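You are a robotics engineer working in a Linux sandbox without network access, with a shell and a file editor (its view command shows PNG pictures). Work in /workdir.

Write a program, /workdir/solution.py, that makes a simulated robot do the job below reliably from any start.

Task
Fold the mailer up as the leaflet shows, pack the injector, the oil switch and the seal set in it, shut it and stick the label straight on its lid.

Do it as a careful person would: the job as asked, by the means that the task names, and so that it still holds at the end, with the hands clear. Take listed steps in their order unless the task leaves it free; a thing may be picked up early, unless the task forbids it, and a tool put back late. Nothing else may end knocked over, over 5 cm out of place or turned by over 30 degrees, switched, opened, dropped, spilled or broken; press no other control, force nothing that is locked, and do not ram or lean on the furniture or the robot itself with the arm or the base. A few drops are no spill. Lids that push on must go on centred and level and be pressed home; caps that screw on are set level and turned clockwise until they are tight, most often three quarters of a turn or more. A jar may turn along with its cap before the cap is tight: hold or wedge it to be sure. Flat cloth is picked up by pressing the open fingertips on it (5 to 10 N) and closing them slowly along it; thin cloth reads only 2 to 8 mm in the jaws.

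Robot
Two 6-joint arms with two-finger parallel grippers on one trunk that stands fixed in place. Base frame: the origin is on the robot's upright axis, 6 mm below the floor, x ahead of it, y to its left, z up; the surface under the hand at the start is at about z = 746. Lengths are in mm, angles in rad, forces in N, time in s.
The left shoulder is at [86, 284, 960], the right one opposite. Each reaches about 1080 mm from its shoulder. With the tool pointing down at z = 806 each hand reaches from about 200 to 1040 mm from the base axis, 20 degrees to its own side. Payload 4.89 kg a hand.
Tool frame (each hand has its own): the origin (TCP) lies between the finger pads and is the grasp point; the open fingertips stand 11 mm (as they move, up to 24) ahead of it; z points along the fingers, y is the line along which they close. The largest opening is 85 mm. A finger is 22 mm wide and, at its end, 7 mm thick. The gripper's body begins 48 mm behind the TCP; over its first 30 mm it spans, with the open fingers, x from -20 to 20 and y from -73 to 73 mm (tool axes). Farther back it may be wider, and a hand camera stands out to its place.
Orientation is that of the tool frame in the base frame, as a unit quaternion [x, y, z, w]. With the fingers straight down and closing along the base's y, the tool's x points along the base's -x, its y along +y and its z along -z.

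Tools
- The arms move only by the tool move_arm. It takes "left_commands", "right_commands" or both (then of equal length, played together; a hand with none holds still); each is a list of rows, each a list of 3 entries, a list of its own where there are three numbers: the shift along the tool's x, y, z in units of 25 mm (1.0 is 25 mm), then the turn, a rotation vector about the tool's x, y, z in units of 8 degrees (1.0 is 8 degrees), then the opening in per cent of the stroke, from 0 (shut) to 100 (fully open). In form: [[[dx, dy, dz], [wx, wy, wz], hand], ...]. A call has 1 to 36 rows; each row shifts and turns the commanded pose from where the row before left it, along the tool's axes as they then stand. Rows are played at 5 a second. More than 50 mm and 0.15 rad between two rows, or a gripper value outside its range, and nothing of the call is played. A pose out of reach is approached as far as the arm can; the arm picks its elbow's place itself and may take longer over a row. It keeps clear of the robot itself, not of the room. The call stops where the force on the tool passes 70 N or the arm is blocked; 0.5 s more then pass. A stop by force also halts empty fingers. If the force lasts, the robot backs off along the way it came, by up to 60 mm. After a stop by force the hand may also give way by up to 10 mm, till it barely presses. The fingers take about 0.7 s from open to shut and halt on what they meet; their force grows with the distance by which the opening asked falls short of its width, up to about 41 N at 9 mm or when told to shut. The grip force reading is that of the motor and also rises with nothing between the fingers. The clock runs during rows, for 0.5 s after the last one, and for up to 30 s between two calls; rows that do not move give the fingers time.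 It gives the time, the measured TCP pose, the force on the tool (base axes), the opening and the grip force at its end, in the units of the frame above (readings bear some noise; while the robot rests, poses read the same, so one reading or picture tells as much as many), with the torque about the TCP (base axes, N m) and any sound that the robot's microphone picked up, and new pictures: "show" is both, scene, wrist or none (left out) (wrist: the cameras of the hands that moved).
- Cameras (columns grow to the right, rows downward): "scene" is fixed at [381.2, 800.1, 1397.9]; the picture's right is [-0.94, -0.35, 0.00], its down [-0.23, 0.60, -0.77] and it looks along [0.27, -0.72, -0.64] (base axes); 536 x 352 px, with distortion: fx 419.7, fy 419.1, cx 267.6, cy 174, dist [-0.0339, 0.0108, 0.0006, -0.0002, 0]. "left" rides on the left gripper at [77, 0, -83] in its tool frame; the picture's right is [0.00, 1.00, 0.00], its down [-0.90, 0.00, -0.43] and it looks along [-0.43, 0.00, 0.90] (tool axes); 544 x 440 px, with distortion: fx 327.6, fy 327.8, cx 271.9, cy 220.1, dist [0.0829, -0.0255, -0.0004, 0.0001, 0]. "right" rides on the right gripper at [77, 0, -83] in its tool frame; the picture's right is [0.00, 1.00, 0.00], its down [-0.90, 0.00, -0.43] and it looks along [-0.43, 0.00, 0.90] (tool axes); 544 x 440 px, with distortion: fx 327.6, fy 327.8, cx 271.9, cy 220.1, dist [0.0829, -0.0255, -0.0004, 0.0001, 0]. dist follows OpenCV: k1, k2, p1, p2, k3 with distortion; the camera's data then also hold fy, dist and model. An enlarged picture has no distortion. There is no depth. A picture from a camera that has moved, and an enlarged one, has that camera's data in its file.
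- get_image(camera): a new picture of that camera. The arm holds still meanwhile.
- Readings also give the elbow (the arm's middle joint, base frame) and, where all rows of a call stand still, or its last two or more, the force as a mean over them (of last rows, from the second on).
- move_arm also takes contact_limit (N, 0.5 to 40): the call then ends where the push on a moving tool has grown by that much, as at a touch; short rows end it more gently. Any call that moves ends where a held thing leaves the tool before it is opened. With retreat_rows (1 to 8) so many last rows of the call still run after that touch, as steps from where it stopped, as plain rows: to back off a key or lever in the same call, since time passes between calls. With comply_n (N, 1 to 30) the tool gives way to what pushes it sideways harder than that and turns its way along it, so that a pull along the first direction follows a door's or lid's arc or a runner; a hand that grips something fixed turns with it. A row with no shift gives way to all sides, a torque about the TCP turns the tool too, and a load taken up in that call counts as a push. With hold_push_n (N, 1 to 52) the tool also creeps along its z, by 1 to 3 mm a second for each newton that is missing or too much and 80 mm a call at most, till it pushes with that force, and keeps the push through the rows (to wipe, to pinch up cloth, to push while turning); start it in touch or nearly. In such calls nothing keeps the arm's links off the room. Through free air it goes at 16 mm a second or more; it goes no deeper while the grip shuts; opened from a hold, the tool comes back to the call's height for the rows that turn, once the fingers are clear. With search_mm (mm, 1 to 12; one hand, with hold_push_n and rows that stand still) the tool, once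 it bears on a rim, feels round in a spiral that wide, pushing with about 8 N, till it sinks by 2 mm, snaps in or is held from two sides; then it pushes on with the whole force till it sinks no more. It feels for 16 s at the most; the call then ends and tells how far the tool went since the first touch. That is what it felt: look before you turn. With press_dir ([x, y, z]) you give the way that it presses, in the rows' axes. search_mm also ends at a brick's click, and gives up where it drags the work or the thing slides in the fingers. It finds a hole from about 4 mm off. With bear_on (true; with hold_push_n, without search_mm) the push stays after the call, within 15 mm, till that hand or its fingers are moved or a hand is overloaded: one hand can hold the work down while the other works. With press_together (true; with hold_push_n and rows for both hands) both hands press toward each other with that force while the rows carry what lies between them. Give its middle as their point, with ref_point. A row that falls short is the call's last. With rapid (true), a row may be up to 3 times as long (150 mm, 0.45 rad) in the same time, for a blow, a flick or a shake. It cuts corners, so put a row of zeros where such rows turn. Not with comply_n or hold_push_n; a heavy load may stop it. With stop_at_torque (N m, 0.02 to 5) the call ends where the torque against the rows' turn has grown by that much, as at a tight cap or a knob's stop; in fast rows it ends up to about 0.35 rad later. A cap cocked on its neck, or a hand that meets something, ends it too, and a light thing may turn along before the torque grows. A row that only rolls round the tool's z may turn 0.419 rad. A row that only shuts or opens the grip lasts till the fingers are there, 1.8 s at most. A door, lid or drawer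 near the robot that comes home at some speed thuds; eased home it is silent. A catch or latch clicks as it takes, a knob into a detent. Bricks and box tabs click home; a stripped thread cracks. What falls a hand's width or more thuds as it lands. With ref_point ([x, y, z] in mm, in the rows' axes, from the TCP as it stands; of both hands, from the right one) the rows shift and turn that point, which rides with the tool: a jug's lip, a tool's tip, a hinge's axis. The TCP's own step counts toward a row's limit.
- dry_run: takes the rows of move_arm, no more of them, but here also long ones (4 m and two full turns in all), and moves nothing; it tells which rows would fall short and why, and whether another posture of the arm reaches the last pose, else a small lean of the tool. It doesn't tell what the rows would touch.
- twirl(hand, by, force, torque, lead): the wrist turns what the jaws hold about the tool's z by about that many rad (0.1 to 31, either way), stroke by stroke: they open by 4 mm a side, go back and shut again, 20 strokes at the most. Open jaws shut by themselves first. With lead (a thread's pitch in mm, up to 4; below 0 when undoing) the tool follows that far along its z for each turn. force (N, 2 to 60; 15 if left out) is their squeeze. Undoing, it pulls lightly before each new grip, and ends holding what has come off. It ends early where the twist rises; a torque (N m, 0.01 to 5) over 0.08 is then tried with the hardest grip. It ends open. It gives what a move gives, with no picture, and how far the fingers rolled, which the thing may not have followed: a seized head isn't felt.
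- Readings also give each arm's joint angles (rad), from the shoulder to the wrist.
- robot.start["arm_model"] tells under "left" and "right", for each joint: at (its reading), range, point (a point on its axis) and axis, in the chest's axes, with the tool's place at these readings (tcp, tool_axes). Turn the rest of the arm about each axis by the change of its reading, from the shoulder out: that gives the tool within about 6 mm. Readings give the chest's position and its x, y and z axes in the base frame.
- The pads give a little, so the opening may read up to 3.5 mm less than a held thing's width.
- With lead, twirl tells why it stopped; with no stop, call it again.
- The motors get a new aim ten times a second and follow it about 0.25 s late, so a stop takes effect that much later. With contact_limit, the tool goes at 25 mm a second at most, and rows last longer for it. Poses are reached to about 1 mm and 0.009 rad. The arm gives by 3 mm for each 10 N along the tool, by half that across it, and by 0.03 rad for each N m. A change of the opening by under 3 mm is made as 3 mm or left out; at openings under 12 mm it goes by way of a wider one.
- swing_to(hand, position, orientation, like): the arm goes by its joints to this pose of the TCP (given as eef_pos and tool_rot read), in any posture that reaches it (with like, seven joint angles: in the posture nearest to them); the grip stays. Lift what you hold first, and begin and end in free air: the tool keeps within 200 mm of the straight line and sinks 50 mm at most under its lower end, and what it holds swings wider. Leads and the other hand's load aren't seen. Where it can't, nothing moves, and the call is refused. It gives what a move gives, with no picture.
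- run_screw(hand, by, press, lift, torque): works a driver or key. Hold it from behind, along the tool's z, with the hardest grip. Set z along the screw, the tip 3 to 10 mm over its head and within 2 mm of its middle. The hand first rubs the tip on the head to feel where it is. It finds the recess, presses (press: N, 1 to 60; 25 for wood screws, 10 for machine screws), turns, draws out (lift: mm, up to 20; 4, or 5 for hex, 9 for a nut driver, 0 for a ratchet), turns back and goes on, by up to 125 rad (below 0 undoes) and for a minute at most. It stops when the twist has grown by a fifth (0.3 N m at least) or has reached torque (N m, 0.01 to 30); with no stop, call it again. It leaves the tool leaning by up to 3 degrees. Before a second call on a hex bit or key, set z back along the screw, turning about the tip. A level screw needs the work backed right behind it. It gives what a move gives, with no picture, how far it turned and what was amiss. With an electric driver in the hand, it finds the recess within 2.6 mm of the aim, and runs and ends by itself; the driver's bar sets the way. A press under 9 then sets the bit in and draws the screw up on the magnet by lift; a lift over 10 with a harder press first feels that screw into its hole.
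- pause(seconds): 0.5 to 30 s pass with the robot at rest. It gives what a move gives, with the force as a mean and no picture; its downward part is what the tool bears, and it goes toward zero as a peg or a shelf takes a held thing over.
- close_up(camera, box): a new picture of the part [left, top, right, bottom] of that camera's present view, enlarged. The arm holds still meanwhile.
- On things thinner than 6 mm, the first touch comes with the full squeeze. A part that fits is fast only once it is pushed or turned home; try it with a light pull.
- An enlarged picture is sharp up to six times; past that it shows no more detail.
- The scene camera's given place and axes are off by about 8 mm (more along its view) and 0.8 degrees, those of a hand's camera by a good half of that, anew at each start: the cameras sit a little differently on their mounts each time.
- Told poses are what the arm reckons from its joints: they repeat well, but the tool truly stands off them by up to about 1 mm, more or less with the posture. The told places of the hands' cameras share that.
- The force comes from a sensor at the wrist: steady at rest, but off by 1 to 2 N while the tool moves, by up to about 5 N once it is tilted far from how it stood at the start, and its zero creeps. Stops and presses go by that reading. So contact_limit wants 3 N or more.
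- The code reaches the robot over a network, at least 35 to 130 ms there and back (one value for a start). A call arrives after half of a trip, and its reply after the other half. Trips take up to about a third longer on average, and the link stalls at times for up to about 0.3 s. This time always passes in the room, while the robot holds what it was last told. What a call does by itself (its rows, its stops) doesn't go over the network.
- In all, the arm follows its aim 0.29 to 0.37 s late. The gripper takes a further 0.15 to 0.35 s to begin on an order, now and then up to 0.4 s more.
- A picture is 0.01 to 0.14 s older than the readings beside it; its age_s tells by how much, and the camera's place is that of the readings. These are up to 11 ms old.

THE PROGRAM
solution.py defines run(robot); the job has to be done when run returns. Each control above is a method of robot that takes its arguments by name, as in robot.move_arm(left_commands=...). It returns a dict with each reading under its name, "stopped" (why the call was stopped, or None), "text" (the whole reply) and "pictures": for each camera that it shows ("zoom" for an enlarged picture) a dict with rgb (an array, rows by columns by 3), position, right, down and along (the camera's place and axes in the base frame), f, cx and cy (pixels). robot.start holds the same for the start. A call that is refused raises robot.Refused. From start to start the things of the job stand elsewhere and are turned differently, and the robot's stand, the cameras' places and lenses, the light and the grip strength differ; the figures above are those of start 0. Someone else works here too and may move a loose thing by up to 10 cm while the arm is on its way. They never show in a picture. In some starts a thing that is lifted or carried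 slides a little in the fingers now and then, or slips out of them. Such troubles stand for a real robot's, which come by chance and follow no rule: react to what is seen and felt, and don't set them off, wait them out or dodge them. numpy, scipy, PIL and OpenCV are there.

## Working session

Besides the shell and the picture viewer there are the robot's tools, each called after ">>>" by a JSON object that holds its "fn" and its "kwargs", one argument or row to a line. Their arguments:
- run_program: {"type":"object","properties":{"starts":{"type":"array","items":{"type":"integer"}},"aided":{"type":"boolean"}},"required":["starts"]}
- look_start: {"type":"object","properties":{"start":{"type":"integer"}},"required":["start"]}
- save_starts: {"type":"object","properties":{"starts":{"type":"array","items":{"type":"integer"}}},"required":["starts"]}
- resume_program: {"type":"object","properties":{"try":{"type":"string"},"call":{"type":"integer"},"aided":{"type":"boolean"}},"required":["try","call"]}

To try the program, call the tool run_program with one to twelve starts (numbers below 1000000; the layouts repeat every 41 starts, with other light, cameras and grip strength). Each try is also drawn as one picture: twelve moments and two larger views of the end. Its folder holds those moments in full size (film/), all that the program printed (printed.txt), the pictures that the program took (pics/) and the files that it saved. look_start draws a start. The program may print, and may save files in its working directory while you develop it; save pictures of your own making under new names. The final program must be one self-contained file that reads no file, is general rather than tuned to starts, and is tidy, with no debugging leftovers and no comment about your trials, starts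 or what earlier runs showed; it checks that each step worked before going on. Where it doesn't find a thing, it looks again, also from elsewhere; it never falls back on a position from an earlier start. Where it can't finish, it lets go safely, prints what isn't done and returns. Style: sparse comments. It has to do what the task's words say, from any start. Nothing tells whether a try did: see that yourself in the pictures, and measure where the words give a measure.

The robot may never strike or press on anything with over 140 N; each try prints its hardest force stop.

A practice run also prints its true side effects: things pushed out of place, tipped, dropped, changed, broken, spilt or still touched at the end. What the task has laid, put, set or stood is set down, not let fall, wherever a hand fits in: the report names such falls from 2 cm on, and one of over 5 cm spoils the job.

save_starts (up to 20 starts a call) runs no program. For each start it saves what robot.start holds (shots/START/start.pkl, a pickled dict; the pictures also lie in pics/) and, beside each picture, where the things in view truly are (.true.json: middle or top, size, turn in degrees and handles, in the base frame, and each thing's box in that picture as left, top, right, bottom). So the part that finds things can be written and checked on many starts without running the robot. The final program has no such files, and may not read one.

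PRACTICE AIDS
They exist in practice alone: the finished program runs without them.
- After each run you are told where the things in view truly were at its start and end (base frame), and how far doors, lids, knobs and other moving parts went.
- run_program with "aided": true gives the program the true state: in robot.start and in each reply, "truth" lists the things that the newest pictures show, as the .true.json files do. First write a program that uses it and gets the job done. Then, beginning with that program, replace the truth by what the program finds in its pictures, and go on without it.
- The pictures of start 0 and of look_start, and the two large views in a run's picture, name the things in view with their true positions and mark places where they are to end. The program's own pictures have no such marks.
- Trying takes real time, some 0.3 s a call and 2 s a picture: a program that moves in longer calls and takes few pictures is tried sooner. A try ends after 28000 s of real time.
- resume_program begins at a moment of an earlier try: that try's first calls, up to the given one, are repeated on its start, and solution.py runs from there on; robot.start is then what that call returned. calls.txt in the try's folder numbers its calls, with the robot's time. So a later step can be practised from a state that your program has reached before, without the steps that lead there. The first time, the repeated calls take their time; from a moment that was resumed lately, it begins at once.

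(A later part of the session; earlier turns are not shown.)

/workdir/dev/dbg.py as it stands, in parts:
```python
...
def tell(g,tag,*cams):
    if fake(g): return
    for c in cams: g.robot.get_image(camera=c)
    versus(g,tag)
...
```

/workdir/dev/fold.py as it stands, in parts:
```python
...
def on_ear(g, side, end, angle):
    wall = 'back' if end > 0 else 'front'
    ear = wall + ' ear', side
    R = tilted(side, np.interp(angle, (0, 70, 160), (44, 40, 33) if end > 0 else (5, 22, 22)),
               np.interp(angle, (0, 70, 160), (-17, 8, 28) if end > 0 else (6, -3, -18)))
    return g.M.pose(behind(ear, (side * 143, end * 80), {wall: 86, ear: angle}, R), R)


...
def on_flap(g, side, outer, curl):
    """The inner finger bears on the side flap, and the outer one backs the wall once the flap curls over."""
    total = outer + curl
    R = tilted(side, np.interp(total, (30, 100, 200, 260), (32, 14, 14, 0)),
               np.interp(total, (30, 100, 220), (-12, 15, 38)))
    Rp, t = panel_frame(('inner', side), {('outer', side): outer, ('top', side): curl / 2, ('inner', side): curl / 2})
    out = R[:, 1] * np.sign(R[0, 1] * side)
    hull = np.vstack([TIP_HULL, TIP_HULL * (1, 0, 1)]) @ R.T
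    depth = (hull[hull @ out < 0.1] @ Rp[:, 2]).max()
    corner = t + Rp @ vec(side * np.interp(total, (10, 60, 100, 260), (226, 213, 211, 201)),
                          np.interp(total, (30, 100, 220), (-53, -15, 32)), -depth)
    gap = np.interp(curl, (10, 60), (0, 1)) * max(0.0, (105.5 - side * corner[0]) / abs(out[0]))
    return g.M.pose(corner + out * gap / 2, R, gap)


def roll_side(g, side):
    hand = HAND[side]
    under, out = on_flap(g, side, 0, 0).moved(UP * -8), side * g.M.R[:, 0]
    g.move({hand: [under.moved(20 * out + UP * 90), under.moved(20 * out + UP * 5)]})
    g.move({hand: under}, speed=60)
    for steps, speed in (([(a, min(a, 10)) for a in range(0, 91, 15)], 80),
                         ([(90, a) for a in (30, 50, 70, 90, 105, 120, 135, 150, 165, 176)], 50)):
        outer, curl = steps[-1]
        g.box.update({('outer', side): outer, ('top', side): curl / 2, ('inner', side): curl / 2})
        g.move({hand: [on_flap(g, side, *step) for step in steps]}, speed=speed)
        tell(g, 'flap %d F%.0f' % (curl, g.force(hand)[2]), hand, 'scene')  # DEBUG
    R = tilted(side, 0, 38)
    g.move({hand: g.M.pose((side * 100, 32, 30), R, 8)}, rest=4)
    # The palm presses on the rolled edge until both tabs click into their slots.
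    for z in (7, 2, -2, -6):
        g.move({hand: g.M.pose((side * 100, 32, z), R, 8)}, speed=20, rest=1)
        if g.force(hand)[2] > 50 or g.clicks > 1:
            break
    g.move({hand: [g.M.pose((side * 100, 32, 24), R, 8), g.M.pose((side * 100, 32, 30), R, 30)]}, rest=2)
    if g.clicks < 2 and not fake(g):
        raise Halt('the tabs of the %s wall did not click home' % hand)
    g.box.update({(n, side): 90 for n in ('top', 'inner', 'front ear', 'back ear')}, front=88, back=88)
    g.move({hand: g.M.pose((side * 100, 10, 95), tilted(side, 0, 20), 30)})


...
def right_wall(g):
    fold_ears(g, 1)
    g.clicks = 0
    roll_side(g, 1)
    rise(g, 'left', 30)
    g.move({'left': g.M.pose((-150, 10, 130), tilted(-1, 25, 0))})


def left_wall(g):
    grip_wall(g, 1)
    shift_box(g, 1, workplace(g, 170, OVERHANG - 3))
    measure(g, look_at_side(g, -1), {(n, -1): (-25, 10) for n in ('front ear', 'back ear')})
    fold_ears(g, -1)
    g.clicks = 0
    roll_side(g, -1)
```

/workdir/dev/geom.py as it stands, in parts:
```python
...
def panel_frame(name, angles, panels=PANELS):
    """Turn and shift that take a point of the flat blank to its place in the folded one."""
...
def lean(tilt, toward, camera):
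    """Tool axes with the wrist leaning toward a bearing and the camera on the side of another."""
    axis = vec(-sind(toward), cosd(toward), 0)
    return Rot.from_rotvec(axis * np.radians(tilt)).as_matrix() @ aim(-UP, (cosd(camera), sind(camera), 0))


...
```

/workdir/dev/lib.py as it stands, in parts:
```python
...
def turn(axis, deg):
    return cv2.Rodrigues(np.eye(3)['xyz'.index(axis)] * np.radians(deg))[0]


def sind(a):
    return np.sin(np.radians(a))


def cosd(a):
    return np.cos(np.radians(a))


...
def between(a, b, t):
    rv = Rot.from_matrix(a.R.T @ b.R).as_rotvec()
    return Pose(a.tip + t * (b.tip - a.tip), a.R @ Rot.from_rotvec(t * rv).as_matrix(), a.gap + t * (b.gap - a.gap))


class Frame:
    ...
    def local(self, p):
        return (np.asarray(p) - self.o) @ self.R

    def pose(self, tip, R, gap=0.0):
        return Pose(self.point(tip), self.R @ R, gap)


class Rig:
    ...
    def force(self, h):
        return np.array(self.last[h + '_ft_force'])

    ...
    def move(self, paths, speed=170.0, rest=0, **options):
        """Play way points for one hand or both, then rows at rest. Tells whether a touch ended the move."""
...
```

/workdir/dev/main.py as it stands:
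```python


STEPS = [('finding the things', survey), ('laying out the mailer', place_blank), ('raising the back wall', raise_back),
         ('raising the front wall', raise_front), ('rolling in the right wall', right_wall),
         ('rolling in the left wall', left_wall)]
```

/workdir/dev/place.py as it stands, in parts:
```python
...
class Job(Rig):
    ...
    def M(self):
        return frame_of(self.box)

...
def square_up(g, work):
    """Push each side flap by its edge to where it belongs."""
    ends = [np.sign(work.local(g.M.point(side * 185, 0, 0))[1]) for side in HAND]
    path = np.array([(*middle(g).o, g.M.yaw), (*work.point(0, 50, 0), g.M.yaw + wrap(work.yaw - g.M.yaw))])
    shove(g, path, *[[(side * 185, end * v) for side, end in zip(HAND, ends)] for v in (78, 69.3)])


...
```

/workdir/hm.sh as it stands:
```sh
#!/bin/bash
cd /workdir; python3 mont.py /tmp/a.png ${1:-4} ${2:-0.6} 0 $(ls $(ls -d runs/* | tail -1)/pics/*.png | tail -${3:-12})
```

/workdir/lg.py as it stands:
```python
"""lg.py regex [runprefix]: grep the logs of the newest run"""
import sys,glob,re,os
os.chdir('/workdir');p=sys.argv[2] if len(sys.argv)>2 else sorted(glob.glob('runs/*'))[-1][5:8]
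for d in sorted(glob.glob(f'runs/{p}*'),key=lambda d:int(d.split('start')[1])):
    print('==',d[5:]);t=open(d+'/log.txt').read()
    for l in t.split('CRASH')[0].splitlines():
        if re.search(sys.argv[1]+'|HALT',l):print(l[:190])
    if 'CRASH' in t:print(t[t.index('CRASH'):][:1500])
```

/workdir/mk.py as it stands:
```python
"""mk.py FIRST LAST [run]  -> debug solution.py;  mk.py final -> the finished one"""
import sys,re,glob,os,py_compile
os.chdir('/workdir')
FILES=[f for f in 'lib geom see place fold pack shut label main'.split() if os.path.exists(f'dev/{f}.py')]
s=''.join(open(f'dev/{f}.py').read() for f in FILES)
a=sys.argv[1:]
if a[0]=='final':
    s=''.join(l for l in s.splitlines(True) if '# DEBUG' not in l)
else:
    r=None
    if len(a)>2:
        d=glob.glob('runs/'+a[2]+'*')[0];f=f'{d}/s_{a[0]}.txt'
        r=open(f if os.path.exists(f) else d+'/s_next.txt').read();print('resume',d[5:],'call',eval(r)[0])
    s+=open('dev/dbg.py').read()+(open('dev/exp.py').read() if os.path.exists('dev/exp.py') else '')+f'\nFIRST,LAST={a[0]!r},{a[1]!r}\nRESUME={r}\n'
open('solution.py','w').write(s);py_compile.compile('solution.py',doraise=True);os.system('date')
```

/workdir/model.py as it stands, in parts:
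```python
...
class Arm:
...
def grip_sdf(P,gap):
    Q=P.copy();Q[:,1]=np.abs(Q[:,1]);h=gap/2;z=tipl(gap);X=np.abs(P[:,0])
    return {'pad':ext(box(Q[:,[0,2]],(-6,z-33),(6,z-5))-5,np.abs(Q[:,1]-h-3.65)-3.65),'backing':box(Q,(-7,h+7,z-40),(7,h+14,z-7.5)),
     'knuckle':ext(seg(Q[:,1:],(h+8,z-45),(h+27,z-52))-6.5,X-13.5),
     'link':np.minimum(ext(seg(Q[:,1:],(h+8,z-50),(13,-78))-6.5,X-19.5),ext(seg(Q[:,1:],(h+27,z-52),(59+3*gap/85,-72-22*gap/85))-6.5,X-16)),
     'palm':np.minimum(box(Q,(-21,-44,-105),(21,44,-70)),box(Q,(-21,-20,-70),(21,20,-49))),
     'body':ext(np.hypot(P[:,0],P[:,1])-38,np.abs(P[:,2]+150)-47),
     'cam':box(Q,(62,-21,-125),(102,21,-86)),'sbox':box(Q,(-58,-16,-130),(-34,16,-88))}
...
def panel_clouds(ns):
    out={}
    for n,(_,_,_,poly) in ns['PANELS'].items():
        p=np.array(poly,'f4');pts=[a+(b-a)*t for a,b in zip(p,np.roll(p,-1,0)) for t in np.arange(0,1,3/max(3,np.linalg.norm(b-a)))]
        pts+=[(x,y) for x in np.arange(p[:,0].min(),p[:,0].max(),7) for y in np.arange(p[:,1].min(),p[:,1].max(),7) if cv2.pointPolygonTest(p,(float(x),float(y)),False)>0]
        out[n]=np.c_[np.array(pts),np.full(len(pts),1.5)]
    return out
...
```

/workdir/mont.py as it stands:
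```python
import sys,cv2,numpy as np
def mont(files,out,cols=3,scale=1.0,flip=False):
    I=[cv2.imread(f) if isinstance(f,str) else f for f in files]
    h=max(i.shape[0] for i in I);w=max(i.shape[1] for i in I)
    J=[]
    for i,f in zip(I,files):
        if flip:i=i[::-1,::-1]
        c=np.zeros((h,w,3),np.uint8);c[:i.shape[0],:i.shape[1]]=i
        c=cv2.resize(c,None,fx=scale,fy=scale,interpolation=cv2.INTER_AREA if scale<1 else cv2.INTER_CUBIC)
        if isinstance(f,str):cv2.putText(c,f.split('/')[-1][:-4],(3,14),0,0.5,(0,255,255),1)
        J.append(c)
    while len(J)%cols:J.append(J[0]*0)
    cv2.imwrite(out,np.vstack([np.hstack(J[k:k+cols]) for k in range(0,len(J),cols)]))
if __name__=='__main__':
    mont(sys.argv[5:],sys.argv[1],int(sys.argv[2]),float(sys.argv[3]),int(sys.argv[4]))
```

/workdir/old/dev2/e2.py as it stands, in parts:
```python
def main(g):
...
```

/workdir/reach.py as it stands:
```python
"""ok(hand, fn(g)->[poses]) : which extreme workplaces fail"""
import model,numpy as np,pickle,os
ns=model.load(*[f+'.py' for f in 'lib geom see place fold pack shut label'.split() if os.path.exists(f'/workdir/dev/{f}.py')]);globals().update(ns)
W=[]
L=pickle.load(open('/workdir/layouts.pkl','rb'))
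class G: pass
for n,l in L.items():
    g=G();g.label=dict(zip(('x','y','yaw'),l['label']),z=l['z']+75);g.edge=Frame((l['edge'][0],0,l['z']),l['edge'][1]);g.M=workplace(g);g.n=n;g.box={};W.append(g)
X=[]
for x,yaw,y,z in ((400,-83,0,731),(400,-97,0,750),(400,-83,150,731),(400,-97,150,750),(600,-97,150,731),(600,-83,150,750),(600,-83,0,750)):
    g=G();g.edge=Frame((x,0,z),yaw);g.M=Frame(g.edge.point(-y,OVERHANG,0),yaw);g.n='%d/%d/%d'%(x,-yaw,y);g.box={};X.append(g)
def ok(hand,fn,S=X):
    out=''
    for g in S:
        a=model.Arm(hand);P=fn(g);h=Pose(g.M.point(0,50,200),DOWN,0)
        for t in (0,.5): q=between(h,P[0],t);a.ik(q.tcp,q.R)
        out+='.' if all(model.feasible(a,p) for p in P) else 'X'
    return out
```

View /tmp/a.png

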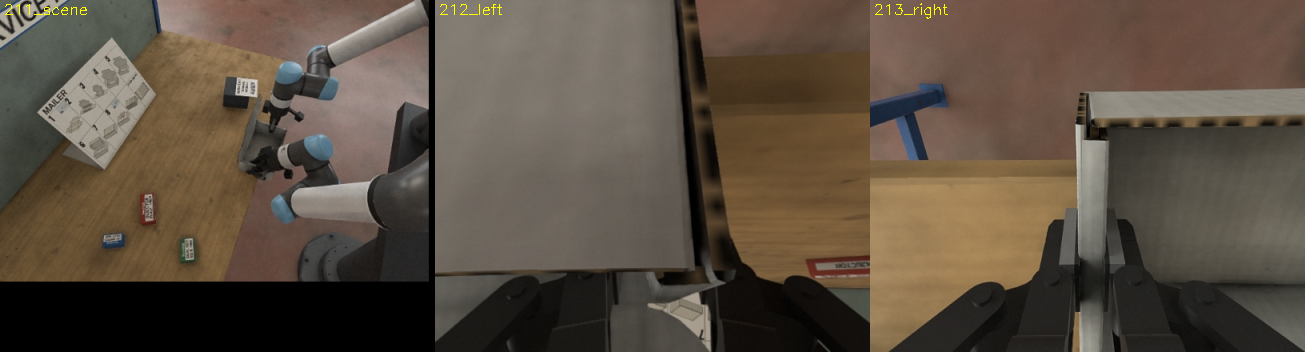

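```bash
cd /workdir && python3 - <<'E'
s=open('dev/fold.py').read()
s=s.replace("(30, 100, 200, 260), (32, 14, 14, 0)","(30, 100, 190, 240), (32, 14, 14, 0)").replace("(10, 60, 100, 260), (226, 213, 211, 201)","(10, 60, 200, 240), (226, 213, 207, 214)")
s=s.replace("(30, 50, 70, 90, 105, 120, 135, 150, 165, 176)","(30, 50, 70, 90, 105, 120, 135, 150)")
s=s.replace("""    g.move({hand: g.M.pose((side * 100, 32, 30), R, 8)}, rest=4)
""","""    shut = g.M.pose((side * 100, 32, 32), R, 6)
    g.move({hand: [between(g.at[hand], shut, t) for t in np.linspace(0.1, 1, 8)]}, rest=4)
    tell(g, 'closed', hand)  # DEBUG
""").replace("for z in (7, 2, -2, -6):","for z in (7, 2, -2, -5, -8, -11):").replace("g.force(hand)[2] > 50","g.force(hand)[2] > 57")
s=s.replace("(-17, 8, 28) if end","(-17, 8, 24) if end").replace("(44, 40, 33) if","(42, 38, 33) if").replace("np.interp(angle, (0, 70, 160), (-17, 8, 24) if end > 0 else (6, -3, -18))","np.interp(angle, (0, 45, 160), (-17, 12, 25) if end > 0 else (6, 0, -18))")
open('dev/fold.py','w').write(s)
E
cat > /tmp/c.py <<'E'
from reach import *
g=X[0];C=model.panel_clouds(ns)
for a in range(-30,170,15):
    p=on_ear(g,1,1,a);an={'back':87,'lid':2,'front':87,('back ear',1):max(a,-10)};o=[]
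    for n in (('wing',1),'lid',('back ear',1),('front ear',1)):
        R,t=panel_frame(n,an);P=((C[n]@R.T+t)@g.M.R.T+g.M.o-p.tcp)@p.R
        D={k:v.min()-1.5 for k,v in model.grip_sdf(P,0).items() if n!=('back ear',1) or k not in('pad','backing')};k=min(D,key=D.get);o.append('%s %.0f'%(k,D[k]))
    print(a,o)
E
PYTHONPATH=. python3 /tmp/c.py
```

```text
Traceback (most recent call last):
  File "/tmp/c.py", line 1, in <module>
    from reach import *
  File "/workdir/reach.py", line 2, in <module>
    import model,numpy as np,pickle,os
  File "/workdir/model.py", line 3, in <module>
    import numpy as np,cv2
ModuleNotFoundError: No module named 'cv2'
```

```bash
cd /workdir && python3 - < /tmp/c.py
```

```text
-30 ['link 28', 'backing 44', 'link 13', 'cam 128']
-15 ['link 23', 'backing 47', 'knuckle 10', 'cam 127']
0 ['link 18', 'backing 54', 'knuckle 9', 'cam 122']
15 ['link 10', 'backing 57', 'knuckle 9', 'cam 96']
30 ['link 7', 'backing 55', 'knuckle 8', 'cam 71']
45 ['link 21', 'backing 53', 'knuckle 8', 'cam 50']
60 ['link 27', 'link 48', 'knuckle 10', 'cam 44']
75 ['link 31', 'link 44', 'knuckle 13', 'cam 38']
90 ['sbox 30', 'link 41', 'knuckle 16', 'cam 31']
105 ['sbox 29', 'link 45', 'knuckle 17', 'cam 26']
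120 ['sbox 31', 'link 43', 'knuckle 18', 'cam 20']
135 ['sbox 29', 'link 38', 'knuckle 19', 'cam 13']
150 ['sbox 24', 'link 31', 'knuckle 19', 'cam 6']
165 ['sbox 17', 'link 23', 'link 16', 'cam 0']
```

```bash
cd /workdir && sed -i 's/(-17, 12, 25)/(-15, 10, 19)/' dev/fold.py && python3 - < /tmp/c.py | tail -2; python3 mk.py left_wall left_wall 031
```

```text
150 ['sbox 13', 'link 27', 'link 15', 'cam 12']
165 ['sbox 4', 'link 18', 'link 11', 'cam 7']
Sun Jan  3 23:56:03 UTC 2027
resume 031_start21 call 140
```

>>> {"fn": "resume_program", "kwargs": {
  "try": "031_start21",
  "call": 140,
  "aided": true
}}

```text
start 21: the program ran to its end; ended at 373 s after 39 calls; force stops 0; side effects: sk mailer right side is still touched; sk mailer right inner is still touched; sk mailer left side is still touched; sk mailer left inner is still touched; picture: runs/032_start21/film.png
truly, at the start (base frame, mm): mailer middle [715.0, 86.0, 735.0], turned -105.0 degrees; injector middle [881.0, 350.0, 744.0], turned -52.0 degrees; mailer inside top [718.0, 85.0, 736.0], turned -105.0 degrees; oil switch middle [975.0, 455.0, 749.0], turned 34.0 degrees; seal set middle [660.0, 366.0, 744.0], turned -56.0 degrees; label middle [801.0, -289.0, 808.0], turned -69.0 degrees; mailer right front ear middle [594.0, -13.0, 735.0], turned to -0.0 degrees (shut 90.0, open 0.0); mailer right inner wall middle [662.0, -108.0, 735.0], turned to 0.0 degrees (shut 90.0, open 0.0); mailer right wall top middle [671.0, -76.0, 735.0], turned to 0.0 degrees (shut 90.0, open 0.0); mailer right outer wall middle [680.0, -43.0, 735.0], turned to 0.0 degrees (shut 90.0, open 0.0); mailer right back ear middle [769.0, -60.0, 735.0], turned to 0.0 degrees (shut 90.0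, open 0.0); mailer left front ear middle [660.0, 233.0, 735.0], turned to -0.0 degrees (shut 90.0, open 0.0); mailer front wall middle [626.0, 110.0, 735.0], turned to 0.0 degrees (shut 90.0, open 0.0); mailer left inner wall middle [767.0, 281.0, 735.0], turned to 0.0 degrees (shut 90.0, open 0.0); mailer left wall top middle [758.0, 249.0, 735.0], turned to 0.0 degrees (shut 90.0, open 0.0); mailer left outer wall middle [749.0, 216.0, 735.0], turned to 0.0 degrees (shut 90.0, open 0.0)
truly, at the end (base frame, mm): mailer middle [627.0, -52.0, 735.0], turned -86.0 degrees; injector middle [881.0, 350.0, 744.0], turned -52.0 degrees; mailer inside top [631.0, -51.0, 737.0], turned -86.0 degrees; oil switch middle [911.0, 488.0, 749.0], turned 34.0 degrees; seal set middle [692.0, 403.0, 744.0], turned -57.0 degrees; label middle [801.0, -289.0, 808.0], turned -69.0 degrees; mailer right wall top middle [634.0, -151.0, 797.0], turned to 83.4 degrees (shut 90.0, open 0.0); mailer left wall top middle [620.0, 48.0, 795.0], turned to 96.7 degrees (shut 90.0, open 0.0); mailer left outer wall middle [619.0, 51.0, 766.0], turned to 90.5 degrees (shut 90.0, open 0.0); mailer right inner wall middle [633.0, -148.0, 767.0], turned to 97.0 degrees (shut 90.0, open 0.0); mailer right outer wall middle [634.0, -154.0, 766.0], turned to 90.4 degrees (shut 90.0, open 0.0); mailer left inner wall middle [621.0, 34.0, 767.0], turned to 62.6 degrees (shut 90.0, open 0.0); mailer right front ear middle [599.0, -154.0, 765.0], turned to 90.0 degrees (shut 90.0, open 0.0); mailer left front ear middle [585.0, 44.0, 765.0], turned to 92.8 degrees (shut 90.0, open 0.0); mailer left lid wing middle [682.0, 68.0, 857.0], turned to 0.0 degrees (shut 90.0, open 0.0); mailer right lid wing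 middle [699.0, -161.0, 857.0], turned to 0.0 degrees (shut 90.0, open 0.0)
truly, parts that move: mailer right front ear turns from 90 (shut) to 0 (open) degrees: -0 at the start, -13.1 to 151.2 on the way, 90 at the end; mailer right inner wall turns from 90 (shut) to 0 (open) degrees: 0 at the start, -0.1 to 112.8 on the way, 97 at the end; mailer right wall top turns from 90 (shut) to 0 (open) degrees: 0 at the start, 0 to 84.1 on the way, 83.4 at the end; mailer right outer wall turns from 90 (shut) to 0 (open) degrees: 0 at the start, 0 to 90.4 on the way, 90.4 at the end; mailer right back ear turns from 90 (shut) to 0 (open) degrees: 0 at the start, -10.1 to 154.4 on the way, 90 at the end; mailer left front ear turns from 90 (shut) to 0 (open) degrees: -0 at the start, -13.1 to 157.2 on the way, 92.8 at the end; mailer front wall turns from 90 (shut) to 0 (open) degrees: 0 at the start, 0 to 88.3 on the way, 88.3 at the end; mailer left inner wall turns from 90 (shut) to 0 (open) degrees: 0 at the start, 0 to 62.6 on the way, 62.6 at the end
```

```bash
cd /workdir && python3 lg.py . | grep -A12 'flap 10' | cut -c1-120
```

```text
SEE flap 10 F0 err 0.3,2.5,0.4 0.3d t0 | Linner=6 Ltop=7 Rinner=97 Rtop=84
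t=357.4 | l -92,33,34 e -3,1,5 F -16,6,12 g 65.5
SEE flap 150 F12 err 6.0,-1.1,0.4 1.3d t0 | Lbe=94 Lfe=94 Linner=46 Ltop=99 Rinner=97 Rtop=84
t=361.4 | l -100,31,34 e 0,-1,2 F -6,1,6 g 59.2
SEE closed err 2.0,-0.7,0.4 1.3d t0 | Linner=56 Ltop=99 Rinner=97 Rtop=84
t=363.9 | l -98,32,14 e 2,0,7 F -1,1,14 g 64.5
t=365.3 | l -98,32,13 e 2,0,11 F -1,0,23 g 64.5
t=366.4 | l -98,31,13 e 2,-1,15 F -3,-1,32 g 64.8
t=367.6 | l -98,31,13 e 2,-1,18 F -3,-1,39 g 64.8
t=368.7 | l -98,31,12 e 2,-1,20 F -5,-1,46 g 64.8
t=369.9 | l -98,31,12 e 2,-1,23 F -5,0,50 g 64.8
t=372.3 | l -100,30,32 e 0,-2,2 F -4,-3,4 g 55.2
HALT the tabs of the left wall did not click home
```

```bash
cd /workdir && ./hm.sh 4 0.6 8
```

```text
(no output)
```

View /tmp/a.png

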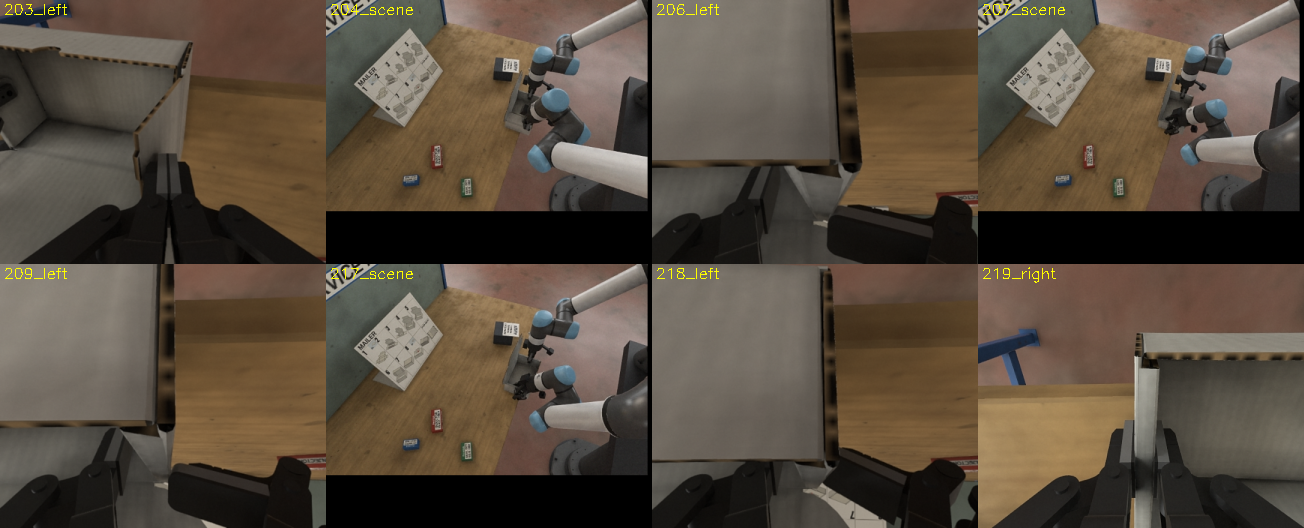

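```bash
cd /workdir && python3 - <<'E'
s=open('dev/fold.py').read()
s=s.replace("(30, 100, 190, 240), (32, 14, 14, 0)","(30, 100, 205, 240), (32, 14, 14, 7)").replace("(10, 60, 200, 240), (226, 213, 207, 214)","(10, 60, 100, 240), (226, 210, 206, 213)")
s=s.replace("max(0.0, (105.5 - side * corner[0]) / abs(out[0]))","max(0, np.interp(curl, (100, 125), (114, 106)) - side * corner[0]) / abs(out[0])")
s=s.replace("""([(90, a) for a in (30, 50, 70, 90, 105, 120, 135, 150)], 50)):""","""([(90, a) for a in (30, 50, 70, 85)], 50),  # DEBUG
                         ([(90, a) for a in (105, 120, 135, 150)], 50)):""")
s=s.replace("""    g.clicks = 0
    roll_side(g, 1)""","    roll_side(g, 1)").replace("""    g.clicks = 0
    roll_side(g, -1)""","""

def left_wall(g):
    roll_side(g, -1)""").replace("def left_wall(g):\n    grip","def left_ears(g):\n    grip").replace("    # The palm presses","    g.clicks = 0\n    # The palm presses")
open('dev/fold.py','w').write(s)
s=open('dev/main.py').read()
s=s.replace("('rolling in the left","('', left_ears), ('rolling in the left")
open('dev/main.py','w').write(s)
E
python3 - <<'E'
from reach import *
g=X[0]
for c in (10,30,50,70,85,105,120,135,150):
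    p=on_flap(g,1,90,c);print(c,round(p.gap),*[g.M.local(p.tip+s*p.R[:,1]*p.gap/2).round() for s in (1,-1)])
E
python3 mk.py left_ears left_wall 031; cp runs/031_start21/s_left_wall.txt runs/031_start21/s_left_ears.txt;python3 mk.py left_ears left_wall 031
```

```text
10 0 [107. -15. 106.] [107. -15. 106.]
30 10 [ 90.  -7. 104.] [100.  -7. 102.]
50 31 [76.  1. 98.] [106.   1.  90.]
70 50 [65.  8. 86.] [114.   8.  74.]
85 55 [60. 14. 76.] [114.  14.  62.]
105 56 [58. 22. 61.] [112.  22.  48.]
120 49 [60. 28. 50.] [108.  28.  39.]
135 42 [65. 32. 39.] [106.  32.  32.]
150 34 [73. 32. 30.] [106.  32.  26.]
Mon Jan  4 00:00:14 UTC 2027
resume 031_start21 call 140Traceback (most recent call last):
  File "/workdir/mk.py", line 13, in <module>
    r=open(f if os.path.exists(f) else d+'/s_next.txt').read();print('resume',d[5:],'call',eval(r)[0])
      ~~~~^^^^^^^^^^^^^^^^^^^^^^^^^^^^^^^^^^^^^^^^^^^^^
FileNotFoundError: [Errno 2] No such file or directory: 'runs/031_start21/s_next.txt'
```

>>> {"fn": "resume_program", "kwargs": {
  "try": "031_start21",
  "call": 140,
  "aided": true
}}

```text
start 21: the program ran to its end; ended at 368 s after 39 calls; force stops 0; side effects: sk mailer right side is still touched; sk mailer right inner is still touched; picture: runs/033_start21/film.png
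truly, at the start (base frame, mm): mailer middle [715.0, 86.0, 735.0], turned -105.0 degrees; injector middle [881.0, 350.0, 744.0], turned -52.0 degrees; mailer inside top [718.0, 85.0, 736.0], turned -105.0 degrees; oil switch middle [975.0, 455.0, 749.0], turned 34.0 degrees; seal set middle [660.0, 366.0, 744.0], turned -56.0 degrees; label middle [801.0, -289.0, 808.0], turned -69.0 degrees; mailer right front ear middle [594.0, -13.0, 735.0], turned to -0.0 degrees (shut 90.0, open 0.0); mailer right inner wall middle [662.0, -108.0, 735.0], turned to 0.0 degrees (shut 90.0, open 0.0); mailer right wall top middle [671.0, -76.0, 735.0], turned to 0.0 degrees (shut 90.0, open 0.0); mailer right outer wall middle [680.0, -43.0, 735.0], turned to 0.0 degrees (shut 90.0, open 0.0); mailer right back ear middle [769.0, -60.0, 735.0], turned to 0.0 degrees (shut 90.0, open 0.0); mailer left front ear middle [660.0, 233.0, 735.0], turned to -0.0 degrees (shut 90.0, open 0.0); mailer front wall middle [626.0, 110.0, 735.0], turned to 0.0 degrees (shut 90.0, open 0.0); mailer left inner wall middle [767.0, 281.0, 735.0], turned to 0.0 degrees (shut 90.0, open 0.0); mailer left wall top middle [758.0, 249.0, 735.0], turned to 0.0 degrees (shut 90.0, open 0.0); mailer left outer wall middle [749.0, 216.0, 735.0], turned to 0.0 degrees (shut 90.0, open 0.0)
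truly, at the end (base frame, mm): mailer middle [623.0, -49.0, 735.0], turned -84.0 degrees; injector middle [881.0, 350.0, 744.0], turned -52.0 degrees; mailer inside top [627.0, -49.0, 737.0], turned -84.0 degrees; oil switch middle [911.0, 488.0, 749.0], turned 34.0 degrees; seal set middle [692.0, 403.0, 744.0], turned -57.0 degrees; label middle [801.0, -289.0, 808.0], turned -69.0 degrees; mailer right wall top middle [633.0, -148.0, 797.0], turned to 83.4 degrees (shut 90.0, open 0.0); mailer right inner wall middle [632.0, -145.0, 768.0], turned to 97.0 degrees (shut 90.0, open 0.0); mailer right outer wall middle [633.0, -152.0, 766.0], turned to 89.6 degrees (shut 90.0, open 0.0); mailer right front ear middle [598.0, -152.0, 765.0], turned to 89.5 degrees (shut 90.0, open 0.0); mailer left wall top middle [613.0, 51.0, 797.0], turned to 80.7 degrees (shut 90.0, open 0.0); mailer left lid wing middle [674.0, 72.0, 857.0], turned to -0.2 degrees (shut 90.0, open 0.0); mailer left inner wall middle [613.0, 47.0, 767.0], turned to 98.6 degrees (shut 90.0, open 0.0); mailer left outer wall middle [613.0, 54.0, 766.0], turned to 89.6 degrees (shut 90.0, open 0.0); mailer left front ear middle [579.0, 47.0, 765.0], turned to 89.5 degrees (shut 90.0, open 0.0); mailer right lid wing middle [697.0, -156.0, 858.0], turned to 0.0 degrees (shut 90.0, open 0.0)
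truly, parts that move: mailer right front ear turns from 90 (shut) to 0 (open) degrees: -0 at the start, -0 to 89.7 on the way, 89.5 at the end; mailer right inner wall turns from 90 (shut) to 0 (open) degrees: 0 at the start, 0 to 97 on the way, 97 at the end; mailer right wall top turns from 90 (shut) to 0 (open) degrees: 0 at the start, 0 to 84.1 on the way, 83.4 at the end; mailer right outer wall turns from 90 (shut) to 0 (open) degrees: 0 at the start, 0 to 90.2 on the way, 89.6 at the end; mailer right back ear turns from 90 (shut) to 0 (open) degrees: 0 at the start, 0 to 89.7 on the way, 89.5 at the end; mailer left front ear turns from 90 (shut) to 0 (open) degrees: -0 at the start, -13.1 to 156.1 on the way, 89.5 at the end; mailer front wall turns from 90 (shut) to 0 (open) degrees: 0 at the start, 0 to 88.3 on the way, 88.3 at the end; mailer left inner wall turns from 90 (shut) to 0 (open) degrees: 0 at the start, 0 to 103.4 on the way, 98.6 at the end
```

```bash
cd /workdir && python3 lg.py . | grep -A14 'flap 10' | cut -c1-120
```

```text
SEE flap 10 F1 err -0.3,2.6,0.4 0.2d t0 | Linner=6 Ltop=7 Rinner=97 Rtop=84
t=354.6 | l -86,13,71 e 1,-1,2 F 1,-1,3 g 56.0
SEE flap 85 F3 err -0.3,2.6,0.4 -0.8d t0 | Linner=12 Ltop=70 Rinner=97 Rtop=84
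t=357.0 | l -89,30,29 e 0,0,0 F 1,0,2 g 32.8 stopped in row 6 (left hand): the held thing left the tool; the commanded p
t=358.0 | l -89,31,28 e 0,-1,1 F 2,-1,3 g 32.5
SEE flap 150 F3 err -0.2,3.5,0.4 -0.8d t0 | Linner=51 Ltop=98 Rinner=97 Rtop=84
t=362.0 | l -99,32,33 e 1,0,1 F 4,-1,0 g 13.5
SEE closed err -1.2,3.6,2.4 -0.8d t0 | Linner=103 Ltop=71 Rinner=97 Rtop=84
t=364.4 | l -99,33,16 e 1,1,9 F 2,-1,17 g 9.5 heard: click, click
t=366.0 | l -99,32,30 e 1,0,0 F 1,0,0 g 29.5
t=367.3 | l -100,10,96 e 0,0,1 F 1,0,0 g 29.5
DONE 176 t=367
SEE end err -0.3,2.6,0.4 0.2d t0 | Linner=99 Ltop=81 Rinner=97 Rtop=83
```

```bash
cd /workdir
python3 - <<'E'
from reach import *
S=[]
for x in (560,600,640,690):
  for y in (-50,90):
    g=G();g.M=Frame((x,y,740),-90);S.append(g)
print([(g.M.o[0],g.M.o[1]) for g in S][::2])
def tk(g,a,cam,out,u):
    R=turn('x',a)@turn('y',out)@lean(0,0,cam);return g.M.pose((u,63-25*sind(a),182+25*cosd(a)),R)
for cam in (0,180):
  for out in (0,20,40):
    print('tuck',cam,out,[ok('right',lambda g:[tk(g,a,cam,out,30) for a in np.linspace(0,m,8)],S) for m in (60,75,90,105)])
for cam in (90,135,180):
  for t,tw in ((24,90),(30,130),(40,140)):
    print('stop',cam,t,tw,ok('left',lambda g:[g.M.pose((-100,80,150),lean(0,0,180)),g.M.pose((0,78,30),lean(t,tw,cam))],S))
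print(np.degrees(model.Arm('left').rng).round().tolist(),np.degrees(model.Arm('right').rng).round().tolist())
E
```

```text
[(np.float64(560.0), np.float64(-50.0)), (np.float64(600.0), np.float64(-50.0)), (np.float64(640.0), np.float64(-50.0)), (np.float64(690.0), np.float64(-50.0))]
tuck 0 0 ['........', '........', '........', 'X.X.....']
tuck 0 20 ['........', '........', '........', 'X.X.X...']
tuck 0 40 ['........', '........', '........', 'X.X.....']
tuck 180 0 ['........', '........', '........', 'X.X.....']
tuck 180 20 ['........', '........', '........', 'X.X.X...']
tuck 180 40 ['........', '........', '........', 'X.X.....']
stop 90 24 90 ......X.
stop 90 30 130 ...X.X.X
stop 90 40 140 .X.X.X.X
stop 135 24 90 ......X.
stop 135 30 130 ........
stop 135 40 140 ........
stop 180 24 90 ......X.
stop 180 30 130 ........
stop 180 40 140 ........
[[-170.0, 170.0], [-95.0, 112.0], [2.0, 159.0], [-66.0, 273.0], [-170.0, 170.0], [-175.0, 175.0]] [[-170.0, 170.0], [-95.0, 112.0], [2.0, 159.0], [-66.0, 273.0], [-170.0, 170.0], [-175.0, 175.0]]
```

```bash
cd /workdir && ls && wc -l dev/*.py && cat dev/lib.py dev/geom.py
```

```text
__pycache__
dev
hm.sh
layouts.pkl
lg.py
lg.sh
mk.py
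mk.sh
model.py
mont.py
off.py
old
ortho0.py
ortho1.py
pics
reach.py
runs
shots
solution.py
start0
stubs.py
vt.py
zm.sh
   74 dev/dbg.py
  234 dev/fold.py
   73 dev/geom.py
  138 dev/lib.py
    5 dev/main.py
  317 dev/place.py
  335 dev/see.py
 1176 total
import re
import numpy as np
import cv2
from scipy.ndimage import maximum_filter1d
from scipy.optimize import least_squares
from scipy.spatial.transform import Rotation as Rot

UP = np.array([0.0, 0.0, 1.0])
HAND = {1: 'right', -1: 'left'}


def vec(*a):
    return np.array(a, float)


def unit(a):
    a = np.asarray(a, float)
    return a / np.linalg.norm(a)


def turn(axis, deg):
    return cv2.Rodrigues(np.eye(3)['xyz'.index(axis)] * np.radians(deg))[0]


def sind(a):
    return np.sin(np.radians(a))


def cosd(a):
    return np.cos(np.radians(a))


def wrap(a, period=360.0):
    return (a + period / 2) % period - period / 2


def aim(z, x):
    """Tool axes with the fingers along z and the camera on the side of x."""
    z = unit(z)
    y = unit(np.cross(z, x))
    return np.column_stack([np.cross(y, z), y, z])


DOWN = aim(-UP, (-1, 0, 0))


def tip_length(gap):
    """How far the fingertips stand ahead of the TCP at this opening."""
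    return np.sqrt(57.5 ** 2 - (gap / 2 - 5.5) ** 2) - 33.0


class Halt(Exception):
    pass


class Pose:
    """Point midway between the fingertips, tool axes and opening in mm."""

    def __init__(self, tip, R, gap):
        self.tip, self.R, self.gap = np.asarray(tip, float), R, float(gap)

    @property
    def tcp(self):
        return self.tip - self.R[:, 2] * tip_length(self.gap)

    def moved(self, d=(0, 0, 0), gap=None):
        return Pose(self.tip + np.asarray(d, float), self.R, self.gap if gap is None else gap)


def between(a, b, t):
    rv = Rot.from_matrix(a.R.T @ b.R).as_rotvec()
    return Pose(a.tip + t * (b.tip - a.tip), a.R @ Rot.from_rotvec(t * rv).as_matrix(), a.gap + t * (b.gap - a.gap))


class Frame:
    def __init__(self, origin, yaw):
        self.o, self.yaw, self.R = np.asarray(origin, float), yaw, turn('z', yaw)

    def point(self, *p):
        return self.o + self.R @ np.array(p, float).ravel()

    def local(self, p):
        return (np.asarray(p) - self.o) @ self.R

    def pose(self, tip, R, gap=0.0):
        return Pose(self.point(tip), self.R @ R, gap)


class Rig:
    def __init__(self, robot):
        self.robot, self.last = robot, robot.start
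        self.at = {h: self.measured(h, min(85.0, self.width(h))) for h in HAND.values()}
        self.clicks = 0

    def measured(self, h, gap=None):
        gap = self.at[h].gap if gap is None else gap
        R = Rot.from_quat(self.last[h + '_tool_rot']).as_matrix()
        return Pose(np.array(self.last[h + '_eef_pos']) + R[:, 2] * tip_length(gap), R, gap)

    def force(self, h):
        return np.array(self.last[h + '_ft_force'])

    def width(self, h):
        return self.last[h + '_grip_width']

    def move(self, paths, speed=170.0, rest=0, **options):
        """Play way points for one hand or both, then rows at rest. Tells whether a touch ended the move."""
        paths = {h: [p] if isinstance(p, Pose) else list(p) for h, p in paths.items()}
        track = {h: [self.at[h]] for h in paths}
        for k in range(max(len(p) for p in paths.values())):
            legs = {h: (track[h][-1], p[min(k, len(p) - 1)]) for h, p in paths.items()}
            n = max(max(np.linalg.norm(b.tip - a.tip) / min(speed / 5, 42), abs(b.gap - a.gap) / 30,
                        Rot.from_matrix(a.R.T @ b.R).magnitude() / 0.14) for a, b in legs.values())
            n = max(1, int(np.ceil(n - 1e-6)))
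            for h, (a, b) in legs.items():
                track[h] += [between(a, b, (i + 1) / n) for i in range(n)]
        track = {h: t[1:] + [t[-1]] * rest for h, t in track.items()}
        rows = {h + '_commands': [[(a.R.T @ (b.tcp - a.tcp) / 25).tolist(),
                                   (Rot.from_matrix(a.R.T @ b.R).as_rotvec(degrees=True) / 8).tolist(),
                                   float(np.clip(b.gap / 0.85, 0, 100))] for a, b in zip([self.at[h]] + t, t[:36])]
                for h, t in track.items()}
        self.last = self.robot.move_arm(**rows, **options)
        text, total = self.last['text'], len(next(iter(track.values())))
        self.clicks += sum(line.count('click') for line in text.splitlines() if line.startswith('heard'))
        short = 'out of reach' in text
        cut = re.search(r'row (\d+)', text) if short or self.last['stopped'] else None
        played = min(total, int(cut.group(1)) if cut else 36)
        for h, t in track.items():
            self.at[h] = self.measured(h, t[played - 1].gap) if short or self.last['stopped'] else t[played - 1]
        log(self, paths)  # DEBUG
        if 'as much as was asked' in text:
            return True
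        if short:
            raise Halt('a pose is out of reach')
        if self.last['stopped'] and 'left the tool' not in text:
            raise Halt('the arm was stopped: %s' % self.last['stopped'])
        ahead = {h: t[played - bool(cut):] for h, t in track.items()}
        return bool(played < total or cut) and self.move(ahead, speed, **options)

# The blank, flat, in its own frame: x to the right, y toward the lid, z up from the table.
# name: (parent, point on the crease, way the panel extends, outline)
def both_halves(half):
    return half + [(-x, y) for x, y in reversed(half)]


PANELS = {
    'base': (None, (0, 0), (0, 1), both_halves([(103.2, -61.5), (103.2, 61.5)])),
    'front': ('base', (0, -61.5), (0, -1),
              both_halves([(4, -111.8), (8.5, -115.5), (10.5, -122.3), (100, -122.3), (100, -61.5)])),
    'back': ('base', (0, 61.5), (0, 1), both_halves([(100, 61.5), (100, 122.6)])),
    'lid': ('back', (0, 122.6), (0, 1), both_halves([(92, 122.6), (92, 242.3)])),
    'tuck': ('lid', (0, 242.3), (0, 1),
             both_halves([(87.5, 242.3), (87.5, 277), (84.5, 286.5), (77, 294.4), (66, 297.5)])),
}
EAR = [(100, 65), (110, 65.5), (152.5, 65.6), (157.3, 70), (157.3, 105), (133, 118), (100, 121)]
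WING = [(92, 125.5), (104, 127.8), (117, 136.8), (131, 153.3), (144, 176), (144, 217.5), (92, 236.4)]
for side in (1, -1):
    for name, parent, crease, outline in (
            ('front ear', 'front', 100, [(x, -y) for x, y in reversed(EAR)]),
            ('back ear', 'back', 100, EAR),
            ('wing', 'lid', 92, WING),
            ('outer', 'base', 103.2, [(103.2, -62.5), (164.2, -62.5), (164.2, 62.5), (103.2, 62.5)]),
            ('top', ('outer', side), 164.2, [(164.2, -59), (171.1, -59), (171.1, 59), (164.2, 59)]),
            ('inner', ('top', side), 171.1, [(171.1, -59), (230.3, -56), (230.3, 56), (171.1, 59)])):
        PANELS[name, side] = (parent, (side * crease, 0), (side, 0), [(side * x, y) for x, y in outline][::side])


def panel_frame(name, angles, panels=PANELS):
    """Turn and shift that take a point of the flat blank to its place in the folded one."""
    parent, crease, way, _ = panels[name]
    if parent is None:
        return np.eye(3), np.zeros(3)
    R0, t0 = panel_frame(parent, angles, panels)
    R = cv2.Rodrigues(vec(way[1], -way[0], 0) * np.radians(angles.get(name, 0.0)))[0]
    pivot = vec(*crease, 1.5)
    return R0 @ R, t0 + R0 @ (pivot - R @ pivot)


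def lean(tilt, toward, camera):
    """Tool axes with the wrist leaning toward a bearing and the camera on the side of another."""
    axis = vec(-sind(toward), cosd(toward), 0)
    return Rot.from_rotvec(axis * np.radians(tilt)).as_matrix() @ aim(-UP, (cosd(camera), sind(camera), 0))


# Corners of the shut fingers' ends, from the point between the tips.
TIP_HULL = np.array([(sx * x, sy * y, z) for sx in (1, -1) for sy in (1, -1) for x, y, z in
                     ((6, 7.3, 0), (9.5, 7.3, -1.5), (11, 7.3, -5), (7, 12.5, -6.5), (7, 14.3, -12))])


def touching(point, push, R):
    """Where the tip of shut fingers stands when they bear on a face at a point."""
    hull = TIP_HULL @ R.T
    depth = hull @ push
    weight = np.exp(depth - depth.max())
    contact = weight @ hull / weight.sum()
    return np.asarray(point, float) - contact - push * (depth.max() - contact @ push)


def behind(name, spot, angles, R):
    """Tip position of shut fingers that bear on a panel's outer face."""
    Rp, t = panel_frame(name, angles)
    return touching(Rp @ vec(*spot, 0) + t, Rp[:, 2], R)

def slant(side, tilt, toward, camera):
    """As lean, with bearings given for the right hand and mirrored for the left."""
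    return lean(tilt, *[a if side > 0 else 180 - a for a in (toward, camera)])


def tilted(side, out, forward):
    """Tool axes with the camera toward the robot, leaning outward from the mailer and toward the robot."""
    return turn('y', side * out) @ turn('x', forward) @ lean(0, 0, -90)
```

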